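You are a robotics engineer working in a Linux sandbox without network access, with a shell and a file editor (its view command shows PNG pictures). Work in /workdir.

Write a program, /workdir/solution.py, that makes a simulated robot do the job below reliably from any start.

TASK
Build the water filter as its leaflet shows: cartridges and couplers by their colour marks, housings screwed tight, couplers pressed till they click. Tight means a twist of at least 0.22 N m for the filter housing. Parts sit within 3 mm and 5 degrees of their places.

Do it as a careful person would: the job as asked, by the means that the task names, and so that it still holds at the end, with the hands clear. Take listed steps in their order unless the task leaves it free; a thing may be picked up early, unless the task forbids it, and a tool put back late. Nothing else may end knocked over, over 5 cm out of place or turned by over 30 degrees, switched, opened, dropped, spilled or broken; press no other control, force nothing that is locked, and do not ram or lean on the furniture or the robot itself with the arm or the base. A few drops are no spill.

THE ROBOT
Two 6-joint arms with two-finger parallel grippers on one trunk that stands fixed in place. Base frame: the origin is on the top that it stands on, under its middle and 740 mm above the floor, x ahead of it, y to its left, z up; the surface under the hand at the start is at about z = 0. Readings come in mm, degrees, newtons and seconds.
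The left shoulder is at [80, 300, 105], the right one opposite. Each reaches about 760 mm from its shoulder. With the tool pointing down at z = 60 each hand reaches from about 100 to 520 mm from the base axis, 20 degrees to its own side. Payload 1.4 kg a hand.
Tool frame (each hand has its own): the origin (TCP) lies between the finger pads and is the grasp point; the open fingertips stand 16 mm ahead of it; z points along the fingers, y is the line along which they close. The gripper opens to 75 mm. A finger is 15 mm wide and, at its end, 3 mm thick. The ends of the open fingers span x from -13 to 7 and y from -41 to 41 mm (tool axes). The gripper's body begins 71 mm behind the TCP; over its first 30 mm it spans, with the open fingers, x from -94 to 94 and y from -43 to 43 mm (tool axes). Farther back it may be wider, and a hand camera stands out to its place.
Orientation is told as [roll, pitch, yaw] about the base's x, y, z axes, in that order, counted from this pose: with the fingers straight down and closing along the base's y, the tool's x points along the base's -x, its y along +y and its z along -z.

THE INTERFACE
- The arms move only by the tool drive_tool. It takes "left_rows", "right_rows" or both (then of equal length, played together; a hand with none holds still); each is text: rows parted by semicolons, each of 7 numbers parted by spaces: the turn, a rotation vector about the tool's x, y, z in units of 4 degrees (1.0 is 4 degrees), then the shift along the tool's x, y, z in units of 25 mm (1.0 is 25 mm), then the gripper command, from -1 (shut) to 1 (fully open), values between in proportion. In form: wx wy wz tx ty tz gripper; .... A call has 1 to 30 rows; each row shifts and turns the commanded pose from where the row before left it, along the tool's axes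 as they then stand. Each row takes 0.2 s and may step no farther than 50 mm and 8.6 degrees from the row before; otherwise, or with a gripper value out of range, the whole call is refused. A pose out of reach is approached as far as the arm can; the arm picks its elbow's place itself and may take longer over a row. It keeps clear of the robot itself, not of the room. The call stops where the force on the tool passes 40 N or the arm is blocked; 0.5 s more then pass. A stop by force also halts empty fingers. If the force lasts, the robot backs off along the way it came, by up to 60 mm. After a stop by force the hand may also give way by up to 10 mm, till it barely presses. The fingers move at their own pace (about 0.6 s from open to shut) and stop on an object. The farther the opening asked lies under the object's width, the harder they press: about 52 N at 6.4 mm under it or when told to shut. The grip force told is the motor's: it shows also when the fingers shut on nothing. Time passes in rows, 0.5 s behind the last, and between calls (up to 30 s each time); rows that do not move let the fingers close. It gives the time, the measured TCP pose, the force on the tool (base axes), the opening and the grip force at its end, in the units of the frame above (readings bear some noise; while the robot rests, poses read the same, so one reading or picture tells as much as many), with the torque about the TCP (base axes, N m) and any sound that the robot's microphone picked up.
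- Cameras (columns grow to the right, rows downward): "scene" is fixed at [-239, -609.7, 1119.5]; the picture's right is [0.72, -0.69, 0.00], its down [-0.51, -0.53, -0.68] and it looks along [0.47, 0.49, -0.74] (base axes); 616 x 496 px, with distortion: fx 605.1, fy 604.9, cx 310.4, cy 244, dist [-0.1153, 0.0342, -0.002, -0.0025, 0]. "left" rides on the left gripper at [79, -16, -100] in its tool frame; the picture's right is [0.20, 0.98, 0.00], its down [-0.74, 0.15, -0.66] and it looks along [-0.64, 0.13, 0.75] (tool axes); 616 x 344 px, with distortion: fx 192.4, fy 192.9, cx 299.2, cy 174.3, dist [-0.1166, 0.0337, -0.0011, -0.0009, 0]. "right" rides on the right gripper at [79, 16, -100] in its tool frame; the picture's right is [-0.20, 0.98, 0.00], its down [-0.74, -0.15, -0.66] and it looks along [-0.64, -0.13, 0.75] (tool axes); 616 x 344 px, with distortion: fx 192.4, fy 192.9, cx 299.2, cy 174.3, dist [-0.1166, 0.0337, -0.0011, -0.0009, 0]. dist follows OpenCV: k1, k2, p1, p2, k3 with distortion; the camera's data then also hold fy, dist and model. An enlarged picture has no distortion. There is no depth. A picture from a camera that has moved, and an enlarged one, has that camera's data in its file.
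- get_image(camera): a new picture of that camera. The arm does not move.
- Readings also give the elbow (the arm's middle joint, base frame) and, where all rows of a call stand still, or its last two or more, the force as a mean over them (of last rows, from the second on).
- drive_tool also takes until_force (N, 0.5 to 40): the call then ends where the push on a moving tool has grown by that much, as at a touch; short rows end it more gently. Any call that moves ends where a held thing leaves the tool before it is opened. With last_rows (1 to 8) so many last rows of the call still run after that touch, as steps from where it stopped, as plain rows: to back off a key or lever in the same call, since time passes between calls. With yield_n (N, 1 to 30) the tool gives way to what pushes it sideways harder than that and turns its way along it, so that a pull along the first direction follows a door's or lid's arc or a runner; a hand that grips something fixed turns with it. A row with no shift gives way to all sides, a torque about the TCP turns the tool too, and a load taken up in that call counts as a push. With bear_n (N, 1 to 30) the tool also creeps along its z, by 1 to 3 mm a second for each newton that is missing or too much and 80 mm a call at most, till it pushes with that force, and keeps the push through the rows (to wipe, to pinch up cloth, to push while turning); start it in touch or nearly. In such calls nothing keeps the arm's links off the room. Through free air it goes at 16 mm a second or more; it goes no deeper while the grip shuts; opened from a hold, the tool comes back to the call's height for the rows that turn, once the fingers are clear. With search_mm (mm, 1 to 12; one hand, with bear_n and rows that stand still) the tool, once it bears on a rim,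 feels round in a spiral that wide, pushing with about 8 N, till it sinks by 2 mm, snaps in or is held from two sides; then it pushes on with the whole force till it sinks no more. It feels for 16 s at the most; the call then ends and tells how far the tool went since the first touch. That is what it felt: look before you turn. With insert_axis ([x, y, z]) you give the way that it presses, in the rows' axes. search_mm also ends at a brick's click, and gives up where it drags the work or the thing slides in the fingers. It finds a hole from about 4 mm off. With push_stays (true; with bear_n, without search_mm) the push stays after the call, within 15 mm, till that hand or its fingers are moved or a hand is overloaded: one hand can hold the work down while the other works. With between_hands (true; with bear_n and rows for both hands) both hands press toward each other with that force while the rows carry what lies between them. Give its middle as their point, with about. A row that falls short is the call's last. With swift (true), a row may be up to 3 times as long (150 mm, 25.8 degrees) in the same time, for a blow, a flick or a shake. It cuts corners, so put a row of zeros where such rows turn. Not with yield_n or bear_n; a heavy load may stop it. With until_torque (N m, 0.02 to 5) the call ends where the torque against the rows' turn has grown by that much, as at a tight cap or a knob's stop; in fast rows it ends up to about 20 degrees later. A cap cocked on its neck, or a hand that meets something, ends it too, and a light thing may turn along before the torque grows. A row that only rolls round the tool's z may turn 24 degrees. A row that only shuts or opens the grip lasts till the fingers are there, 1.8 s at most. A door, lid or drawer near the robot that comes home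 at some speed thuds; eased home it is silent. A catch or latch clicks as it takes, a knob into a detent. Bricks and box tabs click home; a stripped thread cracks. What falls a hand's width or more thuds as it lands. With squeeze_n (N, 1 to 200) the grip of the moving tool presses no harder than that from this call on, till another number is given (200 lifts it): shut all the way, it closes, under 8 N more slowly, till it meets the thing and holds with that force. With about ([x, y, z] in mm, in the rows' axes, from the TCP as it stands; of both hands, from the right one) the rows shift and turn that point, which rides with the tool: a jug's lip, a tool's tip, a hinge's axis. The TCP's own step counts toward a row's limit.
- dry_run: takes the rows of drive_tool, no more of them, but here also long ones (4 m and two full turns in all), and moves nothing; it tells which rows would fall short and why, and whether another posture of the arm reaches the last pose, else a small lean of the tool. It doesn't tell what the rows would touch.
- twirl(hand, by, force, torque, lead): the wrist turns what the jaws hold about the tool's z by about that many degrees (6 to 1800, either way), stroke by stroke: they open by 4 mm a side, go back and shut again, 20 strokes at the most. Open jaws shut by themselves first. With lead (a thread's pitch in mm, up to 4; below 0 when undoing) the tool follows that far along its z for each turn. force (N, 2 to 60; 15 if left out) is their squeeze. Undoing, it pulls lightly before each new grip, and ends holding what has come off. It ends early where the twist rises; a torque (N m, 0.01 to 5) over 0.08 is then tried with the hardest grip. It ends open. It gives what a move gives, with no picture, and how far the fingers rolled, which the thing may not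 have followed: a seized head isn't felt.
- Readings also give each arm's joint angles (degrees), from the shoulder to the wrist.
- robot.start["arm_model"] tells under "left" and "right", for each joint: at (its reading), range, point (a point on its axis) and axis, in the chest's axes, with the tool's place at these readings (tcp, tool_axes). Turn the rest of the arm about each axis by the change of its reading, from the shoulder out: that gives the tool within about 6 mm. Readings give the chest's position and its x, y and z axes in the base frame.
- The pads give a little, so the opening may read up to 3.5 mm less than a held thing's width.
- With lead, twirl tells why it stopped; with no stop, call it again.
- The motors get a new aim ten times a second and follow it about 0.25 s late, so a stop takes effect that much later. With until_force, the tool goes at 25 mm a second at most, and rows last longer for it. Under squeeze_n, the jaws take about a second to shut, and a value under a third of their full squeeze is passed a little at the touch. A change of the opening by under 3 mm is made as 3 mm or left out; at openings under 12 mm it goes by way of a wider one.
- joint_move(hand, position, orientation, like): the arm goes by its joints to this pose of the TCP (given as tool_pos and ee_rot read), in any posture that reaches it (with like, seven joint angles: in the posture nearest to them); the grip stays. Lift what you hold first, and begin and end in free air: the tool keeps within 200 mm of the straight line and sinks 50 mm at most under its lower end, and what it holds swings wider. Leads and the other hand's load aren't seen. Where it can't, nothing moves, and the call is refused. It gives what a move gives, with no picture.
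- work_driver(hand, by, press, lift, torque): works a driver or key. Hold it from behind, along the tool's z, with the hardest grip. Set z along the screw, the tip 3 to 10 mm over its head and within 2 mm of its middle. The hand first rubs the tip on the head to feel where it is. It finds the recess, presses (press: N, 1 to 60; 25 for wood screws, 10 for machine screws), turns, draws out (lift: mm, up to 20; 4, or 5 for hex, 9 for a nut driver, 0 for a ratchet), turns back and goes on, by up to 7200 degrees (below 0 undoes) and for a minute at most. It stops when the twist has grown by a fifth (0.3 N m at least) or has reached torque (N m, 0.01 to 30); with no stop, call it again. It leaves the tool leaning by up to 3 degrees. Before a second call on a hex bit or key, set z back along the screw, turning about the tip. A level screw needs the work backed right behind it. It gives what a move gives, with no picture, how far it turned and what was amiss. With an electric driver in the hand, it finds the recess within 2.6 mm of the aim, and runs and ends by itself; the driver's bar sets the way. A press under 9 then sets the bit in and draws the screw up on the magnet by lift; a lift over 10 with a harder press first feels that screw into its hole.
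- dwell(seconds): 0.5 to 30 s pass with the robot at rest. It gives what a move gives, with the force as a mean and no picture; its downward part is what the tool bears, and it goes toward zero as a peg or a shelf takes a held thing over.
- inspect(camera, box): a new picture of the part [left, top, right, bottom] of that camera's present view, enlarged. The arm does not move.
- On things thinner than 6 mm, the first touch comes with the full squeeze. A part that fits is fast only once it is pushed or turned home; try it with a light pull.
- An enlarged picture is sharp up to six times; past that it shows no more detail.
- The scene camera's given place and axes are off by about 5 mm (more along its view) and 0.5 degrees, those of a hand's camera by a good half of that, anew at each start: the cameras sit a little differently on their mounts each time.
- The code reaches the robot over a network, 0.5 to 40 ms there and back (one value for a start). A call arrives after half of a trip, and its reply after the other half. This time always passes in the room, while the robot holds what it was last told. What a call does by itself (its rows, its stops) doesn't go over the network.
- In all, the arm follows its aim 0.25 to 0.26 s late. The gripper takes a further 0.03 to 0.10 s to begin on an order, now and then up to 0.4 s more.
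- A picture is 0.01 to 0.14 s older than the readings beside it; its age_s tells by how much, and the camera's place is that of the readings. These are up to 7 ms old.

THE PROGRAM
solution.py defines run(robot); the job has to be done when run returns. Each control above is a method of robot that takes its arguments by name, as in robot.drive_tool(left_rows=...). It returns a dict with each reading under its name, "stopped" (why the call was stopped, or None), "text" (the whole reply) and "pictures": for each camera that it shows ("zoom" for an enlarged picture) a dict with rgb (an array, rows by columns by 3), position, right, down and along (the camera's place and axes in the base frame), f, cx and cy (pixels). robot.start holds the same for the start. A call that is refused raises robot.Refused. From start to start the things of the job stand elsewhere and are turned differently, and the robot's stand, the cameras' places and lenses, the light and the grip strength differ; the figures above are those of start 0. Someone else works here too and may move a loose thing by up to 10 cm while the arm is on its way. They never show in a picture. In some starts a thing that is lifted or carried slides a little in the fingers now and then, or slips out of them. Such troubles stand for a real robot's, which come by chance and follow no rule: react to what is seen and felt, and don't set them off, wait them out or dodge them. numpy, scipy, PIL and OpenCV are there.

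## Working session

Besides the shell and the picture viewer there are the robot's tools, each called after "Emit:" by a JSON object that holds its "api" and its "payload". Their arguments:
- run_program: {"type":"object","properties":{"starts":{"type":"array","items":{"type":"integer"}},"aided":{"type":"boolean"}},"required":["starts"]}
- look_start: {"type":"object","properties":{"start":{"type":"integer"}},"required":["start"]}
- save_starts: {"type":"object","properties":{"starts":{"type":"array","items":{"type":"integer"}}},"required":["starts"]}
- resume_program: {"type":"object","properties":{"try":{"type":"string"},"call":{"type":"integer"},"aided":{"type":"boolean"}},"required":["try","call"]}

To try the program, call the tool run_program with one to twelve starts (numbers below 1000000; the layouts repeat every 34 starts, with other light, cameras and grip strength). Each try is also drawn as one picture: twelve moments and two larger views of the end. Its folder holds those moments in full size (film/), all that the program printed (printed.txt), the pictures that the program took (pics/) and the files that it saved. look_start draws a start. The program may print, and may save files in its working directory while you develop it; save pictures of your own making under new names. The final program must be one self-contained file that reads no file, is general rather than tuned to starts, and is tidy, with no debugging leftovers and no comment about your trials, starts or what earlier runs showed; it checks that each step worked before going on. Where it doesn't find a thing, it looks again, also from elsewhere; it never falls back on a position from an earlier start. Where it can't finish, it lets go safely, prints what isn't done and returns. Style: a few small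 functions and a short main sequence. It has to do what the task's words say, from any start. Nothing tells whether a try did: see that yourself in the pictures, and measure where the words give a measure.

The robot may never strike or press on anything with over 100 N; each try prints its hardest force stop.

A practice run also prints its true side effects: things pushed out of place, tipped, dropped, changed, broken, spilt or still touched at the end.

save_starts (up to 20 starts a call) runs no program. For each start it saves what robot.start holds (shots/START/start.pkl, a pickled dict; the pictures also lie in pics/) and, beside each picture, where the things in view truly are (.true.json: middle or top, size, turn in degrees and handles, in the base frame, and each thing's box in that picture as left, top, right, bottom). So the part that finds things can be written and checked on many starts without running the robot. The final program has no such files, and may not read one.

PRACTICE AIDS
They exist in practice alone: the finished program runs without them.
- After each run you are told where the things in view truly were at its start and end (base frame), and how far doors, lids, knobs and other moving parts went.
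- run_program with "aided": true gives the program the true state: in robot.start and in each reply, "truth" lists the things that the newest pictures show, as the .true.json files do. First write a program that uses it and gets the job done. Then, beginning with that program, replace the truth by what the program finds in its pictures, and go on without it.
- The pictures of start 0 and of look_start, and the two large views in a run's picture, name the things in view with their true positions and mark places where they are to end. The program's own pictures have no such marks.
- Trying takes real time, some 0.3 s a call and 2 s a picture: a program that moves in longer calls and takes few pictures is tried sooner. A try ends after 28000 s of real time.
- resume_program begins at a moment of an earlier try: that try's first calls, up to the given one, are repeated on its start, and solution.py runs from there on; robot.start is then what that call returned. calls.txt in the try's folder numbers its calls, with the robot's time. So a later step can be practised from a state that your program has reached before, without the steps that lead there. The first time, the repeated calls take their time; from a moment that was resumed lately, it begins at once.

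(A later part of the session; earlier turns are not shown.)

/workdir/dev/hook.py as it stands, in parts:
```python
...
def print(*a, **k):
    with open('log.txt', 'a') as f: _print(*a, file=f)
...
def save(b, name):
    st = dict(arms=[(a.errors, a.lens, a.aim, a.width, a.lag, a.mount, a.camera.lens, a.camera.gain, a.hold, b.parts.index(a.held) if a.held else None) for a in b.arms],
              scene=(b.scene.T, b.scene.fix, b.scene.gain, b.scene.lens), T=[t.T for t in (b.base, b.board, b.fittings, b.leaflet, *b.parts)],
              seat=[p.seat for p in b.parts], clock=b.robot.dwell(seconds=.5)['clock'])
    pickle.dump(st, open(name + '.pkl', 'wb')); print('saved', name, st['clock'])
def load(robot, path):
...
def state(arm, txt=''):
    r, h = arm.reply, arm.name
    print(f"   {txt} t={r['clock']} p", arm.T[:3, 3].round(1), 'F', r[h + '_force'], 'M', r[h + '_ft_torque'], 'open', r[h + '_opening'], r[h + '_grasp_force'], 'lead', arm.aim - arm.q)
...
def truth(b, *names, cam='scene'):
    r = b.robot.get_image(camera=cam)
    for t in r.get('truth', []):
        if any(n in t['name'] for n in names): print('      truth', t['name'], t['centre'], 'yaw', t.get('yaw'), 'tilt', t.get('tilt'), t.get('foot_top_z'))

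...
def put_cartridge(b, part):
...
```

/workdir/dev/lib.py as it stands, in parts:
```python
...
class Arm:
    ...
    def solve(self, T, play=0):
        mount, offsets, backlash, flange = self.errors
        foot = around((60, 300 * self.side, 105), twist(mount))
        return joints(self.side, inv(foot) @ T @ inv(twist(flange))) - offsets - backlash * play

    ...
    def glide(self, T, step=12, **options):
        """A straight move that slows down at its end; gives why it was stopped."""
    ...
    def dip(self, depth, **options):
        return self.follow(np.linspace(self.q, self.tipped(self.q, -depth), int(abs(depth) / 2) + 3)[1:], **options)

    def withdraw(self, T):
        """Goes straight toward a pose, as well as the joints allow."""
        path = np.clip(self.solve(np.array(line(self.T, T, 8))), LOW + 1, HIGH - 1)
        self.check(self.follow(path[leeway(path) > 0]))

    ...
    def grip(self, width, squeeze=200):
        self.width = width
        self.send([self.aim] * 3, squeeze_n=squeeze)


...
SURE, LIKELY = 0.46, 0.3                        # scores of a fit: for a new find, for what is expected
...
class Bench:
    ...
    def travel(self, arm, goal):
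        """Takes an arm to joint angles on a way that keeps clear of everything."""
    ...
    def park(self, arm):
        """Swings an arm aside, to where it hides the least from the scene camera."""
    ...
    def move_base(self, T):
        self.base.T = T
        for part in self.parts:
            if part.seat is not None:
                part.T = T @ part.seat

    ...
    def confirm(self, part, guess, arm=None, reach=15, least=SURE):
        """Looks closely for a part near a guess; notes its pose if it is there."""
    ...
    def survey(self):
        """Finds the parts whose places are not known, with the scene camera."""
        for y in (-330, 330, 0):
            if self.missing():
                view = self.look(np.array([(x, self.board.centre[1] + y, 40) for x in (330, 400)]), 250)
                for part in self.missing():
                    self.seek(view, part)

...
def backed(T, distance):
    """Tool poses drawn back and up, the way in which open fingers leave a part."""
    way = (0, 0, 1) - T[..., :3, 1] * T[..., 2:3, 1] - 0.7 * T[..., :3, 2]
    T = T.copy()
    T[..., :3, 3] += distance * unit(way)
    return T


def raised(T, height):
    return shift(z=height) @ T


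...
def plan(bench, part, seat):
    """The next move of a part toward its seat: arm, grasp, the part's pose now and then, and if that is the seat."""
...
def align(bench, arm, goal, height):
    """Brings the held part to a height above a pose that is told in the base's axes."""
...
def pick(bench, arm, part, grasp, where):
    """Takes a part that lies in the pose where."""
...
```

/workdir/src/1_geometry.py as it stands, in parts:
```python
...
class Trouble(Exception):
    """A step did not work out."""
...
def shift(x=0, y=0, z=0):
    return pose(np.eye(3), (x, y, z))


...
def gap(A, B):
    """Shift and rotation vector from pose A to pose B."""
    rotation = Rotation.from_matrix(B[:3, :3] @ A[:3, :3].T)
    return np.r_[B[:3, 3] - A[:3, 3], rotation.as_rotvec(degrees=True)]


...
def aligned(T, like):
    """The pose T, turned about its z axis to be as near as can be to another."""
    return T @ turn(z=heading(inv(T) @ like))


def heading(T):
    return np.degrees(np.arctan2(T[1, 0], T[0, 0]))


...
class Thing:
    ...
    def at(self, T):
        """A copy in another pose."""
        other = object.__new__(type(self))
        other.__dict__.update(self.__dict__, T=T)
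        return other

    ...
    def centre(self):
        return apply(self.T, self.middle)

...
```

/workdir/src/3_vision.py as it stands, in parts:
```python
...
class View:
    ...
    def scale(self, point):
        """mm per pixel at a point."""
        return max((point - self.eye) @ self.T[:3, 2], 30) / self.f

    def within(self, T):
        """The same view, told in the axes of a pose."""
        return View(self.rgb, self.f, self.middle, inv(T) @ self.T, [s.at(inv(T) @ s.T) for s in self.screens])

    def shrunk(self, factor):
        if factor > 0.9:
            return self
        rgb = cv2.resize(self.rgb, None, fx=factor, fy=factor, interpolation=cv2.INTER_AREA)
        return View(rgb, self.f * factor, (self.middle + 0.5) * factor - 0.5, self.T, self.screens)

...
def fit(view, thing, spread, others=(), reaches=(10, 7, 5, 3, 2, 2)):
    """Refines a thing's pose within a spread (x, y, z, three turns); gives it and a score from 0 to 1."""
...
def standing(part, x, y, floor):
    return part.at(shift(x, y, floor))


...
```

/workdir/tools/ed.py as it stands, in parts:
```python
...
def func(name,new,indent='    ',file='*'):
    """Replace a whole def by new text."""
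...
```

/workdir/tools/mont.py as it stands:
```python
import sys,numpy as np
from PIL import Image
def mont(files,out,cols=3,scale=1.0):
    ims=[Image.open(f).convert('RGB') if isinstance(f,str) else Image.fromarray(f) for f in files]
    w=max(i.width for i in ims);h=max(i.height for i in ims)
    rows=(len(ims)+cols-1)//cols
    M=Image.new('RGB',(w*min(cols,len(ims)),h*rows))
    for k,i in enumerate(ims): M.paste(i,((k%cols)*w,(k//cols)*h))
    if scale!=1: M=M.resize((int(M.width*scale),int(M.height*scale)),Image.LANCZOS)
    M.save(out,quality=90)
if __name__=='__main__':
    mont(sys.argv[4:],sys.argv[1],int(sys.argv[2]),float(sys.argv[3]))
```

```bash
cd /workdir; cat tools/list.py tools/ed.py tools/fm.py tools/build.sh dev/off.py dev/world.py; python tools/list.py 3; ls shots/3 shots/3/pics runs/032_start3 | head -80
```

```text
import json,glob,sys,os,pickle
def things(s):
    out={}
    for cam in ('scene','left','right'):
        for x in json.load(open(f'shots/{s}/pics/000_{cam}.true.json'))['things']:
            out[(x['name'],tuple(x['centre']))]=x
    return list(out.values())
if __name__=='__main__':
  ab={'filter base':'B','sediment cartridge':'sed','carbon cartridge':'car','resin cartridge':'res','filter housing':'H','inlet coupler':'in','outlet coupler':'out','water filter board':'brd','seal ring':'r'}
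  for s in sorted(map(int,os.listdir('shots'))):
    if s<int(sys.argv[1]): continue
    print(s,' '.join(f"{ab[x['name']]}({int(x['centre'][0])},{int(x['centre'][1])},{int(x['centre'][2])}|{int(x['yaw']) if ab[x['name']] in 'B brd H in out' else ''},{x['tilt']})" for x in things(s) if x['name'] in ab and x['name']!='seal ring'))
import glob
def sub(*pairs):
    """Replace each old text (must occur exactly once in src/) by the new one."""
    files={f:open(f).read() for f in glob.glob('/workdir/src/*.py')}
    for old,new in zip(pairs[::2],pairs[1::2]):
        hits=[f for f,s in files.items() for _ in range(s.count(old))]
        assert len(hits)==1,(len(hits),old)
        files[hits[0]]=files[hits[0]].replace(old,new)
    for f,s in files.items(): open(f,'w').write(s)
def func(name,new,indent='    ',file='*'):
    """Replace a whole def by new text."""
    import re
    hits=[]
    for f in glob.glob(f'/workdir/src/{file}*.py'):
        s=open(f).read()
        hits+=[(f,s,m) for m in re.finditer(rf'^{indent}def {name}\(.*\n(?:(?:{indent} .*)?\n)*?(?=\n*(?:^{indent}\S|^\S|\Z))',s,re.M)]
    assert len(hits)==1,(name,len(hits))
    f,s,m=hits[0]; open(f,'w').write(s[:m.start()]+new.lstrip('\n')+s[m.end():])
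import sys; sys.path+=['/workdir/tools']
from mont import mont
import glob
# fm.py run:n,n,n run:n ...  [cols scale]
F=[];cols,scale=3,.8
for a in sys.argv[1:]:
    if ':' not in a: cols,scale=int(a.split(',')[0]),float(a.split(',')[1]); continue
    r,ns=a.split(':'); d=glob.glob(f'/workdir/runs/{r}*')[0] if '_' not in r else '/workdir/runs/'+r.replace('_','_start')
    for n in ns.split(','):
        if '-' in n: F+=[f'{d}/f{i:03d}.jpg' for i in range(int(n.split('-')[0]),int(n.split('-')[1])+1)]
        else: F.append(f'{d}/f{int(n):03d}.jpg')
mont(F,'/workdir/pics/a.jpg',cols,scale)
#!/bin/bash
cd /workdir; cat src/*.py "$@" > solution.py; cat src/*.py > dev/lib.py
import sys,pickle; sys.path+=['/workdir/dev']
from undump import *
class R: pass
def offline(path):
    st=pickle.load(open(path,'rb')); r=R(); r.start=pickle.load(open('/workdir/shots/3/start.pkl','rb'))
    r.start['pictures']=dict(scene=st['scene'][3],left=st['arms'][0][6],right=st['arms'][1][6]); b=Bench(r)
    for a,s in zip(b.arms,st['arms']):
        a.errors,a.lens,a.aim,a.width,a.lag,a.mount,a.camera.lens,a.camera.gain,a.hold,held=s
        a.held=None if held is None else b.parts[held]; a.q=a.aim; a.T=a.pose(a.q); a.parked=a.q[0]<-40 and a.q[2]<45
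    b.scene.T,b.scene.fix,b.scene.gain,_=st['scene']
    for t,T in zip((b.base,b.board,b.fittings,b.leaflet,*b.parts),st['T']): t.T=T
    for p,s in zip(b.parts,st['seat']): p.seat=s
    return b
from dbg import *
from list import things
import lib
NAMES={'seal ring':[0,1,2],'sediment cartridge':[3],'carbon cartridge':[4],'resin cartridge':[5],'filter housing':[6,7,8],'inlet coupler':[9],'outlet coupler':[10]}
class R: pass
def world(s,rng):
    r=R(); r.start=pickle.load(open(f'/workdir/shots/{s}/start.pkl','rb')); b=Bench(r); free={k:list(v) for k,v in NAMES.items()}
    T=things(s)
    for t in T:
        F=shift(*t['centre'][:2])@turn(z=t['yaw'])
        if t['name']=='filter base': b.base.T=raised(F,BASE_TOP)
        if t['name']=='water filter board': b.board.T=b.fittings.T=F
        if t['name']=='water filter leaflet': b.leaflet.T=F@shift(0,-96)
    for p,x in zip(b.parts,RESTS): p.T=b.board.T@shift(x,-105,21)
    for t in T:
        if t['name'] in free and t['name']!='seal ring':
            p=b.parts[free[t['name']].pop(0)]; x,y,z=t['centre']
            if t['tilt']<10: p.T=standing(p,x,y,z-p.length/2).T; continue
            for k in range(200):
                p.T=lying(p,x,y,z-p.radius,rng.uniform(0,360)).T
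                ax=apply(p.T,np.linspace((0,0,10),(0,0,p.length-10),6))
                if min(o.distance(ax).min() for o in b.things(p,b.board,b.fittings))>p.radius: break
    for p in b.missing(): p.T=(standing(p,250,b.board.centre[1]+300,9) if p.kind=='cartridge' else lying(p,190,b.board.centre[1]+(170 if p.colour=='red' else -170),0,rng.uniform(0,360))).T
    for a in b.arms: a.q=PARKS[0]
    return b
def seats(b):
    S=[shift(x,0,0) for x in SOCKETS.values()]
    return S+S+[raised(s,3) for s in S]+[shift(x,0,4) for x in NIPPLES.values()]
if __name__=='__main__':
  os.chdir('/workdir')
  for s in map(int,sys.argv[1:]):
    rng=np.random.default_rng(s); b=world(s,rng); out=[]; t0=time.time()
    for p,seat in zip(b.parts,seats(b)):
        txt=p.kind[:3]+':'
        for k in range(4):
            try: arm,g,A,B,last=plan(b,p,b.base.T@seat)
            except Trouble: txt+='FAIL'; break
            c=[rate(b,arm,p,[g],X[None],r)[0,0] for X,r in ((A,40),(B,RISE[p.kind] if last else 40))]
            txt+=f"{arm.name[0]}{g.T[2,3]:.0f}/{g.tilt}({c[0]:.0f},{c[1]:.0f}){'' if last else 'U' if B[2,2]>.9 else 'L'} "; p.T=B
            if last: break
        p.T=b.base.T@seat; out.append(txt)
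    print(s,f'{time.time()-t0:.0f}s',''.join(out),flush=True)
3 B(404,10,38|-90,0) sed(359,323,57|,0) car(469,375,57|,0) res(177,208,48|,0) H(462,-257,38|85,90) H(372,-357,38|68,90) H(292,-197,38|-14,90) in(194,-185,14|-113,86) out(192,143,14|170,87) brd(379,10,12|-90,0)
4 B(423,-47,37|-75,2) sed(348,181,57|,0) car(452,285,57|,0) res(215,186,57|,0) H(489,-335,74|-90,0) H(407,-415,38|119,90) H(318,-355,38|122,90) in(176,-221,12|-134,90) out(199,23,14|-140,85) brd(379,-90,12|-90,0)
5 B(394,0,38|-89,0) sed(409,289,57|,0) car(488,360,57|,0) res(254,229,57|,0) H(507,-294,37|71,90) H(398,-354,38|112,90) H(298,-298,38|-31,90) in(167,-200,12|153,90) out(220,134,21|-106,90) brd(369,0,12|-89,0)
6 B(354,60,38|-90,0) sed(343,345,57|,0) car(427,393,57|,0) res(236,288,57|,0) H(398,-165,38|72,90) H(345,-325,37|8,89) H(237,-239,38|-147,90) in(215,-150,21|45,90) out(141,267,14|125,87) brd(329,60,12|-90,0)
7 B(404,10,38|-90,0) sed(451,287,57|,0) car(607,297,18|,90) res(263,232,57|,0) H(531,-267,37|-48,90) H(466,-369,38|141,90) H(339,-283,38|-55,90) out(274,180,36|-90,0) brd(379,10,12|-90,0)
8 B(388,118,38|-89,0) sed(354,353,57|,0) car(404,507,57|,0) res(200,391,57|,0) H(407,-134,38|88,90) H(372,-246,38|-163,90) H(309,-129,74|-89,0) in(228,-88,22|53,90) out(215,291,22|-170,90) brd(363,117,12|-89,0)
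9 B(373,52,38|-94,0) sed(385,338,57|,0) car(514,390,57|,0) res(280,270,57|,0) H(459,-197,38|-73,90) H(340,-336,38|-166,90) H(326,-235,38|-26,90) in(215,-119,22|-130,90) out(181,248,12|161,90) brd(379,60,12|-90,0)
11 B(460,62,37|-96,2) sed(417,285,57|,0) car(531,324,57|,0) res(246,282,57|,0) H(488,-283,38|-105,90) H(354,-314,38|133,90) H(312,-195,74|-90,0) in(283,-128,21|-169,90) brd(371,50,12|-90,0)
12 B(396,-118,38|96,0) sed(429,154,57|,0) car(521,241,57|,0) res(325,203,57|,0) H(489,-335,74|-90,0) H(393,-372,38|102,90) H(235,-357,37|172,90) in(188,-307,12|-137,90) out(161,106,12|24,90) brd(379,-90,12|-90,0)
13 B(377,39,38|-89,0) sed(357,362,57|,0) car(479,380,57|,0) res(243,322,57|,0) H(406,-200,38|7,90) H(380,-276,74|-89,0) H(294,-206,74|-89,0) in(155,-61,12|104,90) brd(352,39,12|-89,0)
14 B(420,46,37|83,0) sed(416,289,57|,0) car(488,400,57|,0) res(322,303,57|,0) H(469,-198,37|62,89) H(380,-351,38|-144,90) H(481,-281,38|62,90) in(181,-100,12|-146,90) out(307,161,21|-56,90) brd(379,10,12|-90,0)
15 B(404,-25,38|-91,0) sed(363,242,57|,0) car(463,347,57|,0) res(220,214,57|,0) H(438,-237,38|3,90) H(337,-363,38|-164,90) H(299,-274,38|173,90) in(172,-225,12|-172,90) out(274,180,36|-90,0) brd(379,10,12|-90,0)
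16 B(386,-93,38|-92,0) sed(350,150,57|,0) car(497,252,57|,0) res(234,158,57|,0) H(422,-373,38|34,90) H(383,-506,37|-21,105) H(279,-316,38|-1,90) in(208,-249,21|-100,90) out(199,38,21|40,90) brd(361,-92,12|-92,0)
17 B(404,10,38|-90,0) sed(389,265,57|,0) car(411,398,57|,0) res(103,121,48|,0) H(551,-254,36|112,87) H(407,-327,38|127,90) H(301,-280,38|161,90) in(253,-187,21|54,90) out(190,84,12|165,90) brd(379,10,12|-90,0)
18 B(384,111,38|-97,0) sed(339,335,57|,0) car(475,467,57|,0) res(242,330,57|,0) H(458,-149,74|-91,0) H(305,-226,38|154,90) H(288,-146,74|-91,0) in(219,-97,22|41,90) out(157,263,12|-146,90) brd(353,98,12|-91,0)
19 B(404,60,38|-90,0) sed(417,350,57|,0) car(481,443,57|,0) res(265,355,57|,0) H(532,-220,38|-85,90) H(356,-292,38|129,90) H(319,-185,74|-90,0) in(258,-98,22|43,90) out(299,232,22|-1,90) brd(379,60,12|-90,0)
20 B(404,110,38|-90,0) sed(462,346,57|,0) car(487,461,57|,0) res(327,342,57|,0) H(503,-152,38|91,90) H(342,-283,37|-85,89) H(288,-146,38|-121,90) in(224,-69,22|-178,90) out(230,255,22|60,90) brd(379,110,12|-90,0)
21 B(481,121,37|-89,0) sed(389,315,57|,0) car(438,423,57|,0) res(313,214,57|,0) H(575,-217,29|5,90) H(490,-299,38|178,90) H(288,-236,38|154,90) in(257,-155,21|-71,90) out(184,162,13|-151,90) brd(379,60,12|-90,0)
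22 B(408,15,38|-110,0) sed(384,312,57|,0) car(442,376,57|,0) res(231,305,57|,0) H(537,-261,37|-4,89) H(413,-343,38|-177,90) H(307,-286,38|102,90) in(249,-225,22|60,90) out(177,184,11|-161,95) brd(366,-7,12|-91,0)
23 B(420,-52,37|-97,0) sed(353,273,57|,0) car(380,393,57|,0) H(563,-253,33|-10,98) H(443,-318,38|84,90) H(288,-286,38|31,90) in(234,-140,21|90,90) out(205,116,19|117,75) brd(379,10,12|-90,0)
24 B(404,110,38|-90,0) sed(411,339,57|,0) car(531,403,57|,0) res(224,322,57|,0) H(434,-126,38|-91,91) H(362,-223,38|-149,90) H(319,-135,74|-90,0) in(302,-55,22|-156,90) out(257,262,22|109,90) brd(379,110,12|-90,0)
25 B(404,160,38|-90,0) sed(420,416,57|,0) car(437,540,57|,0) res(267,437,57|,0) H(489,-85,74|-90,0) H(344,-176,38|-150,90) H(307,-53,38|23,90) in(182,82,12|175,90) out(174,327,12|-163,90) brd(379,160,12|-90,0)
26 B(390,164,38|-90,0) sed(401,394,57|,0) car(592,520,18|,90) res(322,459,57|,0) H(449,-84,38|69,90) H(362,-189,38|77,90) H(294,-115,38|-43,90) in(162,11,12|-120,90) out(213,383,20|87,93) brd(365,164,12|-90,0)
27 B(417,81,38|70,0) sed(344,362,57|,0) car(459,439,57|,0) res(271,330,57|,0) H(470,-140,74|-91,0) H(455,-252,38|-52,90) H(300,-137,74|-91,0) in(193,-83,22|161,90) out(217,267,22|-47,90) brd(365,107,12|-91,0)
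28 B(385,172,38|-91,0) sed(451,399,57|,0) car(512,548,57|,0) res(236,439,57|,0) H(508,-115,38|96,90) H(400,-167,38|-138,90) H(302,-81,38|147,90) in(227,36,22|81,90) out(215,355,22|178,90) brd(360,172,12|-91,0)
29 B(348,59,38|-90,0) sed(333,314,57|,0) car(449,392,57|,0) res(270,330,57|,0) H(492,-226,37|37,89) H(318,-310,38|10,90) H(263,-186,74|-90,0) in(191,-97,22|-92,90) out(156,194,22|100,90) brd(323,59,12|-90,0)
30 B(404,10,38|-90,0) sed(389,265,57|,0) car(506,292,57|,0) res(214,211,57|,0) H(549,-268,36|-102,87) H(403,-374,38|-99,90) H(332,-261,38|10,90) out(198,139,14|-157,86) brd(379,10,12|-90,0)
31 B(414,-2,38|104,0) sed(341,244,57|,0) car(376,369,57|,0) res(251,267,57|,0) H(471,-245,74|-91,0) H(396,-378,38|-79,90) H(264,-266,38|63,90) in(172,-198,13|115,108) out(172,136,11|148,95) brd(365,1,12|-91,0)
32 B(379,101,38|-87,0) sed(372,332,57|,0) car(471,386,57|,0) res(272,291,57|,0) H(459,-162,38|-90,90) H(449,-278,38|-36,90) H(306,-167,38|114,90) in(178,-139,11|168,96) out(210,257,22|-9,90) brd(354,100,12|-87,0)
33 B(438,223,37|90,0) sed(339,488,57|,0) car(557,506,18|,90) H(473,-102,38|155,90) H(315,-194,38|-145,90) H(269,-85,74|-90,0) in(203,4,22|-150,90) out(187,391,22|132,90) brd(329,160,12|-90,0)
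runs/032_start3:
calls.txt
f001.jpg
f002.jpg
f003.jpg
f004.jpg
f005.jpg
f006.jpg
f007.jpg
f008.jpg
f009.jpg
f010.jpg
f011.jpg
f012.jpg
f013.jpg
f014.jpg
f015.jpg
f016.jpg
f017.jpg
f018.jpg
f019.jpg
f020.jpg
f021.jpg
f022.jpg
f023.jpg
f024.jpg
f025.jpg
f026.jpg
f027.jpg
f028.jpg
f029.jpg
f030.jpg
f031.jpg
film
film.png
log.txt
pics
printed.txt
rings.pkl
solution.py
v005.pkl
v007.pkl
v009.pkl
v016.pkl
v018.pkl
v020.pkl
v027.pkl
v029.pkl

shots/3:
pics
start.pkl

shots/3/pics:
000_left.json
000_left.png
000_left.true.json
000_right.json
000_right.png
000_right.true.json
000_scene.json
000_scene.png
000_scene.true.json
```

View /workdir/start0/pics/000_scene.png

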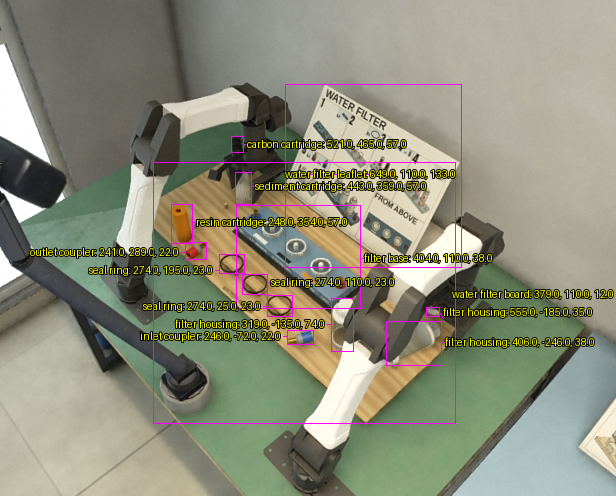

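```bash
cd /workdir; cat > dev/t5.py <<'E'
def run(robot):
    b = load(robot, '/workdir/runs/032_start3/rings.pkl')
    try:
        for arm in b.arms: b.park(arm)
        w = b.parts[3]; w.T = None
        print(b.confirm(w, standing(w, 349, 325, 9)))
        for part in b.parts[3:6]:
            put_cartridge(b, part); truth(b, 'cartridge', 'base'); save(b, part.colour)
    except Exception: print(traceback.format_exc())
E
tools/build.sh dev/hook.py dev/t5.py; tail -3 runs/032_start3/calls.txt; grep -n "448.5" runs/032_start3/calls.txt
```

```text
239 447.3 s inspect
240 447.5 s get_image
241 448.5 s dwell
241:241 448.5 s dwell
```

Emit:
{"api": "resume_program", "payload": {"try": "032_start3", "call": 241, "aided": true}}

```text
start 3: the program ran to its end; ended at 704 s after 158 calls; force stops 0; side effects: none; picture: runs/033_start3/film.png
truly, at the start (base frame, mm): filter base middle [404.0, 10.0, 38.0], turned -90.0 degrees; seal ring middle [274.0, 95.0, 23.0], turned -90.0 degrees; sediment cartridge middle [359.0, 323.0, 57.0], turned -74.0 degrees; seal ring middle [274.0, 10.0, 23.0], turned -90.0 degrees; carbon cartridge middle [469.0, 375.0, 57.0], turned 55.0 degrees; seal ring middle [274.0, -75.0, 23.0], turned -90.0 degrees; resin cartridge middle [177.0, 208.0, 48.0], turned -174.0 degrees; filter housing middle [462.0, -257.0, 38.0], turned 85.0 degrees; filter housing middle [372.0, -357.0, 38.0], turned 68.0 degrees; filter housing middle [292.0, -197.0, 38.0], turned -14.0 degrees; inlet coupler middle [194.0, -185.0, 14.0], turned -113.0 degrees; outlet coupler middle [192.0, 143.0, 14.0], turned 170.0 degrees; water filter board middle [379.0, 10.0, 12.0], turned -90.0 degrees; water filter leaflet middle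 [651.0, -26.0, 133.0], turned -90.0 degrees
truly, at the end (base frame, mm): filter base middle [404.0, 10.0, 38.0], turned -90.0 degrees; seal ring middle [405.0, 95.0, 43.0], turned 74.0 degrees; sediment cartridge middle [405.0, 95.0, 89.0], turned -102.0 degrees; seal ring middle [405.0, 10.0, 43.0], turned 108.0 degrees; carbon cartridge middle [405.0, 10.0, 89.0], turned 9.0 degrees; seal ring middle [405.0, -75.0, 43.0], turned 103.0 degrees; resin cartridge middle [405.0, -75.0, 89.0], turned 126.0 degrees; filter housing middle [450.0, -207.0, 38.0], turned 104.0 degrees; filter housing middle [398.0, -313.0, 38.0], turned 60.0 degrees; filter housing middle [295.0, -197.0, 38.0], turned -3.0 degrees; inlet coupler middle [194.0, -185.0, 14.0], turned -113.0 degrees; outlet coupler middle [191.0, 147.0, 14.0], turned 99.0 degrees; water filter board middle [379.0, 10.0, 12.0], turned -90.0 degrees; water filter leaflet middle [651.0, -26.0, 133.0], turned -90.0 degrees
```

```bash
cd /workdir; cat runs/033_start3/log.txt
```

```text
  f1 white cartridge n1 s0.81 at [348.4 325.5  57.8] moved [-0.6  0.5  1.3] lean 0.4
True
PLAN white cartridge left 20 84.47705771903206 8.727074122558225e-05 -29.823278978635805 True
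  f2 white cartridge n1 s0.83 at [346.8 324.7  60.5] moved [-1.6 -0.8  2.8] lean 1.4
     settle 12.8 3 miss [-0.3  0.1  0.3 -0.6 -0.   1. ]
  f3 white cartridge n1 s0.80 at [347.6 326.7  60.8] moved [0.8 2.  0.2] lean 1.4
     settle 8.2 2 miss [ 0.1  0.6 -2.  -1.1  0.2 -0.1]
   lifted t=493.5 p [346.3 328.8 135. ] F [-0.4, -1.2, -5.6] M [-0.06, -0.08, -0.01] open 34.8 25.0 lead [-0.38 -1.03 -1.54  1.48  0.31  0.06]
  f4 held white cartridge s0.61 change [-0.1 -1.5 -0.1  1.6  0.6 -0.6]
  f5 held white cartridge s0.55 change [ 1.2 -1.4 -2.8  0.6  1.8 -0.2]
  f6 base s0.65 change [ 0.1 -0.4  1.  -0.1  0.5  0.1]
     settle 8.9 8 miss [-0.4  0.3 -0.4 -0.3  0.2  1.7]
  f7 held white cartridge s0.53 change [-0.2  0.4  0.6 -0.3 -0.9  0.1]
  f8 base s0.64 change [-0.3 -0.   0.9 -0.2  0.3  0.1]
     settle 0.9 1 miss [ 0.2  0.1 -0.6 -0.3 -0.7 -0.1]
   dipped t=523.0 p [394.5  98.4 142.3] F [-0.1, 0.8, 4.1] M [0.01, -0.01, 0.03] open 34.8 24.7 lead [-0.    1.68  0.11 -0.46  0.12  0.08]
   h6 None at [-1.05  1.11  1.47] t=524.9 p [394.7  98.5 125.4] F [-2.9, 2.0, 0.0] M [-0.06, 0.13, -0.08] open 34.8 24.6 lead [ 0.38  0.82  0.27 -0.92  0.72  0.41]
   h0 None at [-0.05  0.62  2.23] t=526.2 p [394.3  98.6 126.1] F [7.0, -4.7, 3.9] M [0.15, 0.07, 0.06] open 34.6 24.4 lead [-0.33 -1.13  0.42 -1.04 -0.99 -0.59]
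   h-4 None at [0.93 0.95 1.24] t=527.7 p [395.   98.  125.1] F [3.2, -1.7, 9.8] M [0.1, 0.13, -0.15] open 34.6 24.9 lead [ 0.34  1.55  1.29 -1.67  0.71  0.88]
  f9 held white cartridge s0.35 change [ 6.3 -2.  -0.8  2.1  7.4 -0.5]
  f10 white cartridge n1 s0.55 at [396.1  96.5  91.1] moved [0.8 0.2 0.3] lean 1.5
  f11 white cartridge n13 s0.38 at [396.2  96.2  67.7] moved [ 0.1 -0.3 11.2] lean 0.6
[ 1.2   0.32  0.3   0.14 -0.51 -0.  ]
      truth filter base [404.0, 10.0, 38.0] yaw -90.0 tilt 0 [11.0, 65.0]
      truth sediment cartridge [405.0, 95.0, 89.0] yaw -102.0 tilt 0 [41.0, 136.0]
      truth carbon cartridge [469.0, 375.0, 57.0] yaw 55.0 tilt 0 [9.0, 104.0]
      truth resin cartridge [177.0, 208.0, 48.0] yaw -174.0 tilt 0 [0.0, 95.0]
saved white 534.9
PLAN black cartridge left 30 60.098076211353316 -14.999993221824226 -59.71701117807917 True
  f12 black cartridge n1 s0.83 at [456.9 377.6  58.5] moved [-1.1 -0.3  0.6] lean 0.9
     settle 17.2 1 miss [ 0.5  1.1 -1.1 -0.1 -0.3  0.2]
  f13 black cartridge n1 s0.83 at [457.6 377.6  57.8] moved [ 0.7 -0.  -0.7] lean 1.0
     settle 8.2 1 miss [ 0.5  0.8 -0.8 -0.7 -0.5 -0. ]
   lifted t=555.1 p [452.6 380.2 106.1] F [-0.2, -1.3, -5.2] M [-0.05, -0.07, 0.04] open 34.1 24.9 lead [-0.24 -1.85 -1.73  1.14  0.59 -0.44]
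  f14 held black cartridge s0.58 change [ 1.2  0.3 -0.7  0.1  0.4 -0.1]
  f15 held black cartridge s0.54 change [ 0.3 -0.3  0.1  0.3  2.8 -0.2]
  f16 base s0.46 change [ 0.8 -0.4 -0.  -0.3 -0.5 -0. ]
     settle 9.3 8 miss [-1.3  1.5 -2.1 -0.8 -0.1 -0.9]
  f17 held black cartridge s0.46 change [ 9.  -0.3 -3.1 -0.7  6.3  0.4]
  f18 base s0.42 change [ 0.7  0.3  1.4 -0.3 -0.2  0. ]
     settle 11.9 2 miss [-0.1  0.5  0.3 -0.5 -0.1 -0.4]
  f19 held black cartridge s0.44 change [-10.1   0.4   4.8  -0.1 -11.8   0.3]
  f20 base s0.42 change [-0.4  0.4  0.5 -0.3  0.2  0.1]
     settle 12.2 4 miss [-0.4  0.3 -0.5 -0.8 -0.4 -0.5]
  f21 held black cartridge s0.45 change [ 2.1 -0.5 -3.1  1.   6.4 -0.6]
  f22 base s0.46 change [-0.4 -0.1  0.9 -0.3 -0.6 -0. ]
     settle 4.5 2 miss [ 0.5  0.  -1.6 -0.3 -0.4  0.4]
   dipped t=609.1 p [394.7  16.2 110.5] F [-0.5, 1.0, 2.5] M [0.03, 0.05, 0.01] open 34.1 25.2 lead [ 0.14  0.85 -0.05 -0.45 -0.09  0.22]
   h6 None at [-1.14  0.62  3.36] t=610.5 p [394.9  15.7 105.3] F [9.2, -5.2, 1.9] M [0.12, 0.07, 0.11] open 34.1 24.3 lead [ 0.48 -1.88  0.36 -1.3  -1.27 -0.64]
   h0 None at [-1.53  1.13  2.08] t=611.8 p [394.9  16.8 104. ] F [5.0, -2.8, 0.2] M [0.01, 0.08, -0.11] open 34.1 24.8 lead [ 0.38 -1.33  0.27 -1.33  0.85  0.48]
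   h-4 None at [-0.93  0.07  0.85] t=613.3 p [394.3  15.7 102.8] F [-1.4, 1.8, 6.1] M [0.2, 0.21, 0.11] open 34.1 24.4 lead [ 0.56  1.69  1.06 -2.16 -1.13 -0.91]
  f23 held black cartridge s0.33 change [ -2.5  -1.2 -11.7   2.1   6.9  -1.3]
  f24 black cartridge n1 s0.63 at [397.2  12.1  92.5] moved [1.5 0.5 1.6] lean 1.3
[ 1.44  0.39  1.65 -0.11  0.12  0.  ]
      truth filter base [404.0, 10.0, 38.0] yaw -90.0 tilt 0 [11.0, 65.0]
      truth sediment cartridge [405.0, 95.0, 89.0] yaw -102.0 tilt 0 [41.0, 136.0]
      truth carbon cartridge [405.0, 10.0, 89.0] yaw 9.0 tilt 0 [41.0, 136.0]
      truth resin cartridge [177.0, 208.0, 48.0] yaw -174.0 tilt 0 [0.0, 95.0]
saved black 620.1
PLAN orange cartridge right 30 60.098076211353316 74.99816445920601 15.390872889965639 True
  f25 orange cartridge n1 s0.64 at [164.9 209.6  55.8] moved [-1.9  0.9  4.2] lean 1.5
     settle 15.8 2 miss [-0.3  0.8  1.3  0.2 -0.7  0.5]
  f26 orange cartridge n1 s0.62 at [163.8 210.   56.7] moved [-1.1  0.4  0.9] lean 1.9
     settle 8.0 1 miss [-0.2  0.6  1.   0.2 -0.7 -0.7]
   lifted t=661.9 p [162.7 206.9 108.5] F [-1.3, -12.5, -4.8] M [0.12, -0.04, -0.1] open 33.8 26.2 lead [ 0.44  0.78 -0.72  0.75 -0.56 -0.66]
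  f27 held orange cartridge s0.47 change [ 1.2 -1.3 -0.3  0.2  0.3 -0.1]
  f28 held orange cartridge s0.44 change [ 0.9  1.2 -0.1 -0.6  2.2  0.3]
  f29 base s0.58 change [ 0.5 -1.9 -0.6 -0.1  0.1  0.1]
     settle 8.9 5 miss [ 0.6  0.1 -1.3 -0.3 -0.3  0.7]
  f30 held orange cartridge s0.45 change [-0.1  0.1  0.1  0.1 -0.6 -0. ]
  f31 base s0.56 change [ 0.6  2.7 -0.3  0.2  0.2 -0.2]
     settle 2.4 1 miss [ 0.1 -0.4 -1.3  0.4 -0.8 -0.6]
  f32 held orange cartridge s0.43 change [ 0.2 -0.2  0.2 -0.3  0.5  0.2]
  f33 base s0.56 change [-0.  -1.5 -0.8 -0.   0.1  0.3]
     settle 1.1 2 miss [-0.4  0.2  1.4  0.5 -0.6  0.2]
   dipped t=693.3 p [394.9 -74.2 120. ] F [-0.9, -2.5, 0.6] M [-0.05, 0.04, 0.0] open 33.8 25.9 lead [-0.07  1.24 -0.12 -0.23  0.11  0.07]
   h6 None at [-0.52 -0.55  2.57] t=695.0 p [395.5 -74.8 106.2] F [-1.5, 0.1, 2.7] M [-0.05, 0.15, 0.11] open 33.8 26.1 lead [-0.5   0.82  1.   -1.97  1.22  0.63]
   h0 None at [-0.78  1.74  0.54] t=696.3 p [394.2 -73.1 104.2] F [7.0, 3.2, 1.4] M [-0.09, 0.13, -0.1] open 33.8 25.6 lead [ 0.4  -1.78  0.9  -1.82 -0.88 -1.  ]
   h-4 None at [1.08 0.09 0.15] t=697.7 p [395.9 -74.3 103.8] F [-0.4, 0.1, 8.5] M [-0.03, 0.4, 0.14] open 33.8 26.1 lead [-0.42  1.7   1.26 -2.08  1.46  1.3 ]
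  f34 held orange cartridge s0.36 change [ -1.4   0.2 -10.   -0.8   7.7   0.3]
  f35 orange cartridge n1 s0.74 at [398.6 -73.3  90.5] moved [0.4 1.  1.4] lean 1.4
[ 0.67  0.93  1.37 -0.12 -0.39  0.  ]
      truth filter base [404.0, 10.0, 38.0] yaw -90.0 tilt 0 [11.0, 65.0]
      truth sediment cartridge [405.0, 95.0, 89.0] yaw -102.0 tilt 0 [41.0, 136.0]
      truth carbon cartridge [405.0, 10.0, 89.0] yaw 9.0 tilt 0 [41.0, 136.0]
      truth resin cartridge [405.0, -75.0, 89.0] yaw 126.0 tilt 0 [41.0, 136.0]
saved orange 704.5
```

View /workdir/runs/033_start3/film.png

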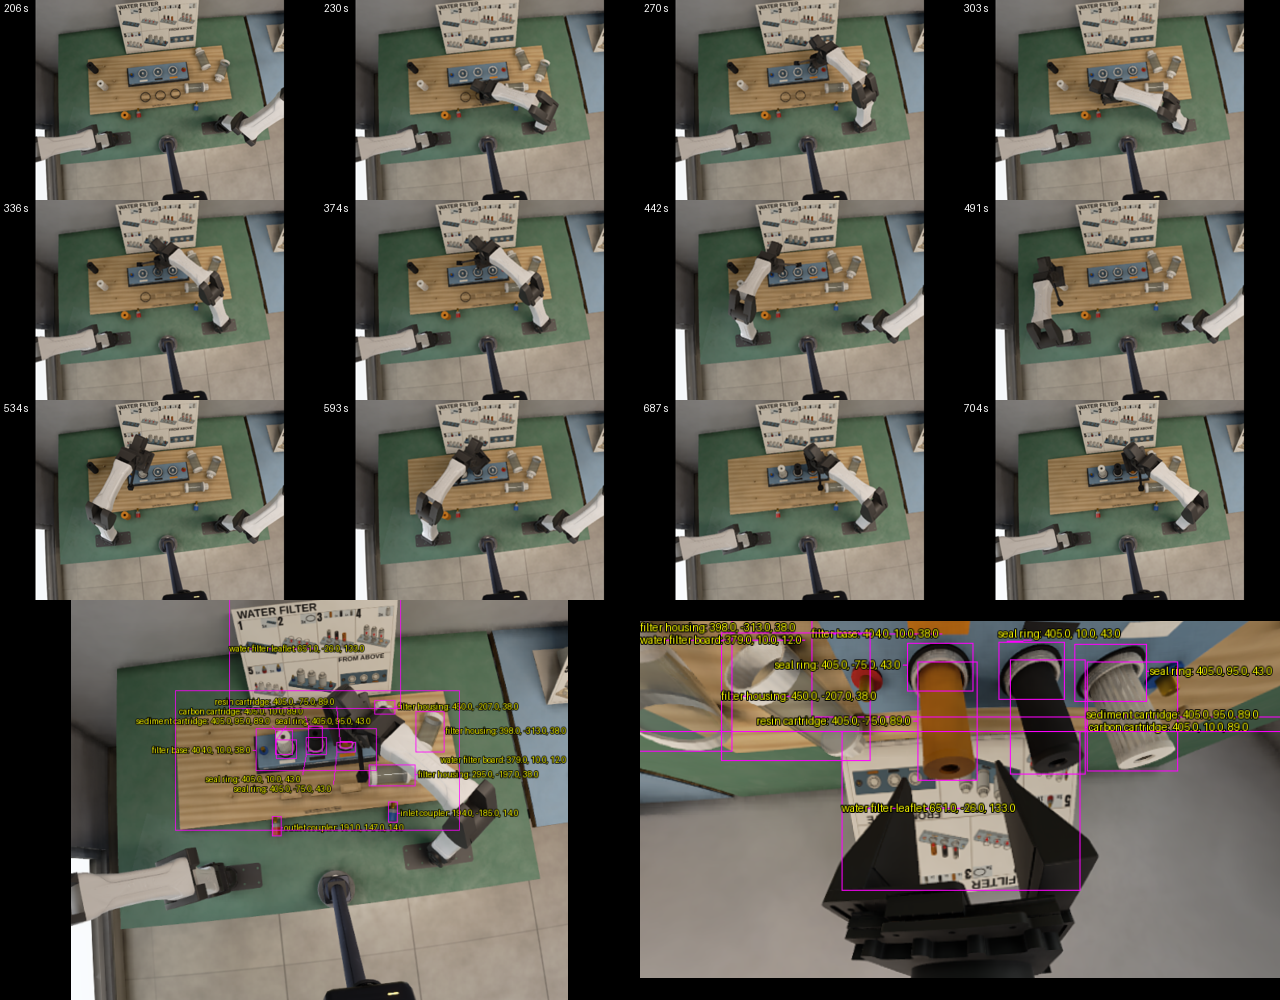

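```bash
cd /workdir; python tools/fm.py 033_3:4,5,9,14,15,17,19,21,23,27,28,34 3,0.75; grep -n "704.5" runs/033_start3/calls.txt; tail -2 runs/033_start3/calls.txt
```

```text
399:399 704.5 s dwell
398 703.4 s get_image
399 704.5 s dwell
```

View /workdir/pics/a.jpg

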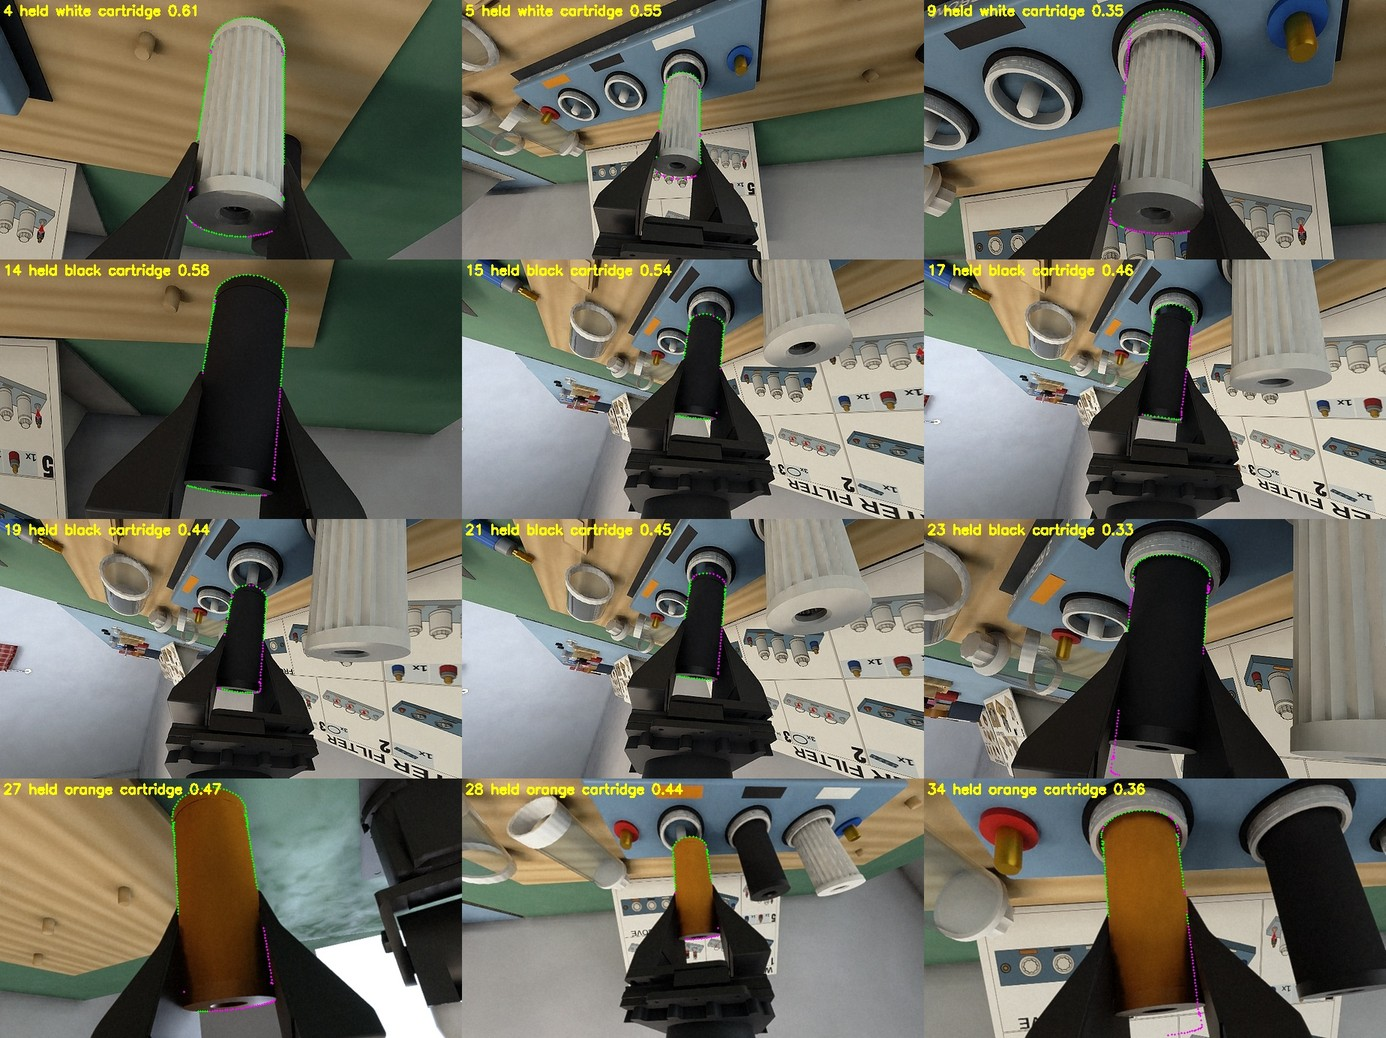

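```bash
cd /workdir
python - <<'E'
import sys; sys.path+=['tools']
from ed import *
func('see_held','''
def see_held(arm, view):
    """Measures how the held part sits between the fingers; it may have slid."""
    view, part, spread = view.within(arm.T), arm.held.at(arm.hold), (5, 1.5, 5, 3, 8, 1.5)
    coarse, _ = fit(view.shrunk(view.scale(part.centre) / 0.6), part, spread, (), (12, 9, 7, 5, 3))
    slid, kept = fit(view, coarse, spread, (), (6, 4, 3, 2, 2)), fit(view, part, (1, 1, 1, 1, 1, 1), (), (4, 3, 2, 2))
    found, score = slid if slid[1] > kept[1] + 0.05 else kept
    if score < 0.2:
        raise Trouble(f'the {part.name} is not seen in the hand')
    arm.hold = aligned(found.T, arm.hold)
    return found, score
''','')
E
cat >> dev/hook.py <<'E'
def put_housing(b, part, x):
    arm, g, A, B, last = plan(b, part, b.base.T @ shift(x, 0, 10)); print('PLAN', part.name, part.centre, arm.name, g.tilt, g.T[2, 3], heading(A), heading(B), last)
    pick(b, arm, part, g, A); state(arm, 'lifted'); see_held(arm)
    if not last: return
    B = inv(b.base.T) @ B
    b.travel(arm, arm.solve(raised(b.base.T @ B, 115) @ inv(arm.hold)))
    base = align(b, arm, raised(B, 88), 8)
    s = arm.glide(base @ raised(B, 20) @ inv(arm.hold), 6); state(arm, f'over {s}')
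    base = align(b, arm, raised(B, 2), 7)
    arm.dip(10); state(arm, f'dipped at {(inv(base @ B) @ arm.T @ arm.hold)[:3, 3]}')
    for h in (-6, -12):
        s = arm.glide(base @ raised(B, h) @ inv(arm.hold), 4); state(arm, f'h{h} {s} at {(inv(base @ B) @ arm.T @ arm.hold)[:3, 3]}')
    see_held(arm)
    arm.grip(g.opening); arm.held = None
    arm.withdraw(backed(arm.T, 60)); b.confirm(part, part.at(base @ shift(x, 0, 8)), arm, 10, LIKELY); print(gap(base @ shift(x), aligned(part.T, base)))
    part.seat = shift(x, 0, 8); b.move_base(b.base.T)
E
cat > dev/t5.py <<'E'
def run(robot):
    b = load(robot, '/workdir/runs/033_start3/orange.pkl')
    try:
        for arm in b.arms: b.park(arm)
        for p in b.parts[6:9]: p.T = None
        b.survey(); save(b, 'found')
        part = min(b.parts[6:9], key=lambda p: p.centre[0])
        put_housing(b, part, 85); truth(b, 'housing', 'base'); save(b, 'h1')
    except Exception: print(traceback.format_exc())
E
tools/build.sh dev/hook.py dev/t5.py
```

```text
(no output)
```

Emit:
{"api": "resume_program", "payload": {"try": "033_start3", "call": 399, "aided": true}}

```text
start 3: the program ran to its end; ended at 743 s after 17 calls; force stops 0; side effects: none; picture: runs/034_start3/film.png
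truly, at the start (base frame, mm): filter base middle [404.0, 10.0, 38.0], turned -90.0 degrees; seal ring middle [274.0, 95.0, 23.0], turned -90.0 degrees; sediment cartridge middle [359.0, 323.0, 57.0], turned -74.0 degrees; seal ring middle [274.0, 10.0, 23.0], turned -90.0 degrees; carbon cartridge middle [469.0, 375.0, 57.0], turned 55.0 degrees; seal ring middle [274.0, -75.0, 23.0], turned -90.0 degrees; resin cartridge middle [177.0, 208.0, 48.0], turned -174.0 degrees; filter housing middle [462.0, -257.0, 38.0], turned 85.0 degrees; filter housing middle [372.0, -357.0, 38.0], turned 68.0 degrees; filter housing middle [292.0, -197.0, 38.0], turned -14.0 degrees; inlet coupler middle [194.0, -185.0, 14.0], turned -113.0 degrees; outlet coupler middle [192.0, 143.0, 14.0], turned 170.0 degrees; water filter board middle [379.0, 10.0, 12.0], turned -90.0 degrees; water filter leaflet middle [651.0, -26.0, 133.0], turned -90.0 degrees
truly, at the end (base frame, mm): filter base middle [404.0, 10.0, 38.0], turned -90.0 degrees; seal ring middle [405.0, 95.0, 43.0], turned 74.0 degrees; sediment cartridge middle [405.0, 95.0, 89.0], turned -102.0 degrees; seal ring middle [405.0, 10.0, 43.0], turned 108.0 degrees; carbon cartridge middle [405.0, 10.0, 89.0], turned 9.0 degrees; seal ring middle [405.0, -75.0, 43.0], turned 103.0 degrees; resin cartridge middle [405.0, -75.0, 89.0], turned 126.0 degrees; filter housing middle [450.0, -207.0, 38.0], turned 104.0 degrees; filter housing middle [398.0, -313.0, 38.0], turned 60.0 degrees; filter housing middle [295.0, -197.0, 38.0], turned -3.0 degrees; inlet coupler middle [194.0, -185.0, 14.0], turned -113.0 degrees; outlet coupler middle [191.0, 147.0, 14.0], turned 99.0 degrees; water filter board middle [379.0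, 10.0, 12.0], turned -90.0 degrees; water filter leaflet middle [651.0, -26.0, 133.0], turned -90.0 degrees
```

```bash
cd /workdir; cat runs/034_start3/log.txt
```

```text
  f1 white housing n1 s0.73 at [ 392.2 -312.1   36.3] moved [-0.5 -0.2  0. ] lean 89.9
  f2 white housing n1 s0.70 at [ 443.  -205.5   34.9] moved [-0.2 -0.3 -0.4] lean 90.2
  f3 white housing n1 s0.70 at [ 287.  -195.5   40. ] moved [-0.9  0.2  1.7] lean 90.1
saved found 724.4
PLAN white housing [ 287.05 -195.5    40.01] right -50 95.6944072721786 -89.5205481383438 -89.37053834303471 True
  f4 white housing n1 s0.52 at [ 287.6 -195.9   42.4] moved [ 0.5 -0.4  2.4] lean 90.0
  f5 white housing n25 s0.51 at [ 287.6 -195.8   42.4] moved [  0.    0.1 -30.6] lean 90.0
     settle 16.3 2 miss [-0.8  0.1 -3.   0.2  0.6 -0.4]
  f6 white housing n1 s0.28 at [ 290.6 -196.6   43. ] moved [ 3.  -0.7  0.6] lean 90.2
  f7 white housing n25 s0.28 at [ 290.6 -196.6   42.9] moved [ -0.   -0.  -30.1] lean 90.1
Traceback (most recent call last):
  File "solution.py", line 1318, in run
    put_housing(b, part, 85); truth(b, 'housing', 'base'); save(b, 'h1')
    ~~~~~~~~~~~^^^^^^^^^^^^^
  File "solution.py", line 1297, in put_housing
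    pick(b, arm, part, g, A); state(arm, 'lifted'); see_held(arm)
    ~~~~^^^^^^^^^^^^^^^^^^^^
  File "solution.py", line 1166, in pick
    raise Trouble(f'the {part.name} is no longer in its place')
<run_path>.Trouble: the white housing is no longer in its place
```

```bash
cd /workdir; python tools/fm.py 034_3:1-4,6 3,0.9
```

```text
(no output)
```

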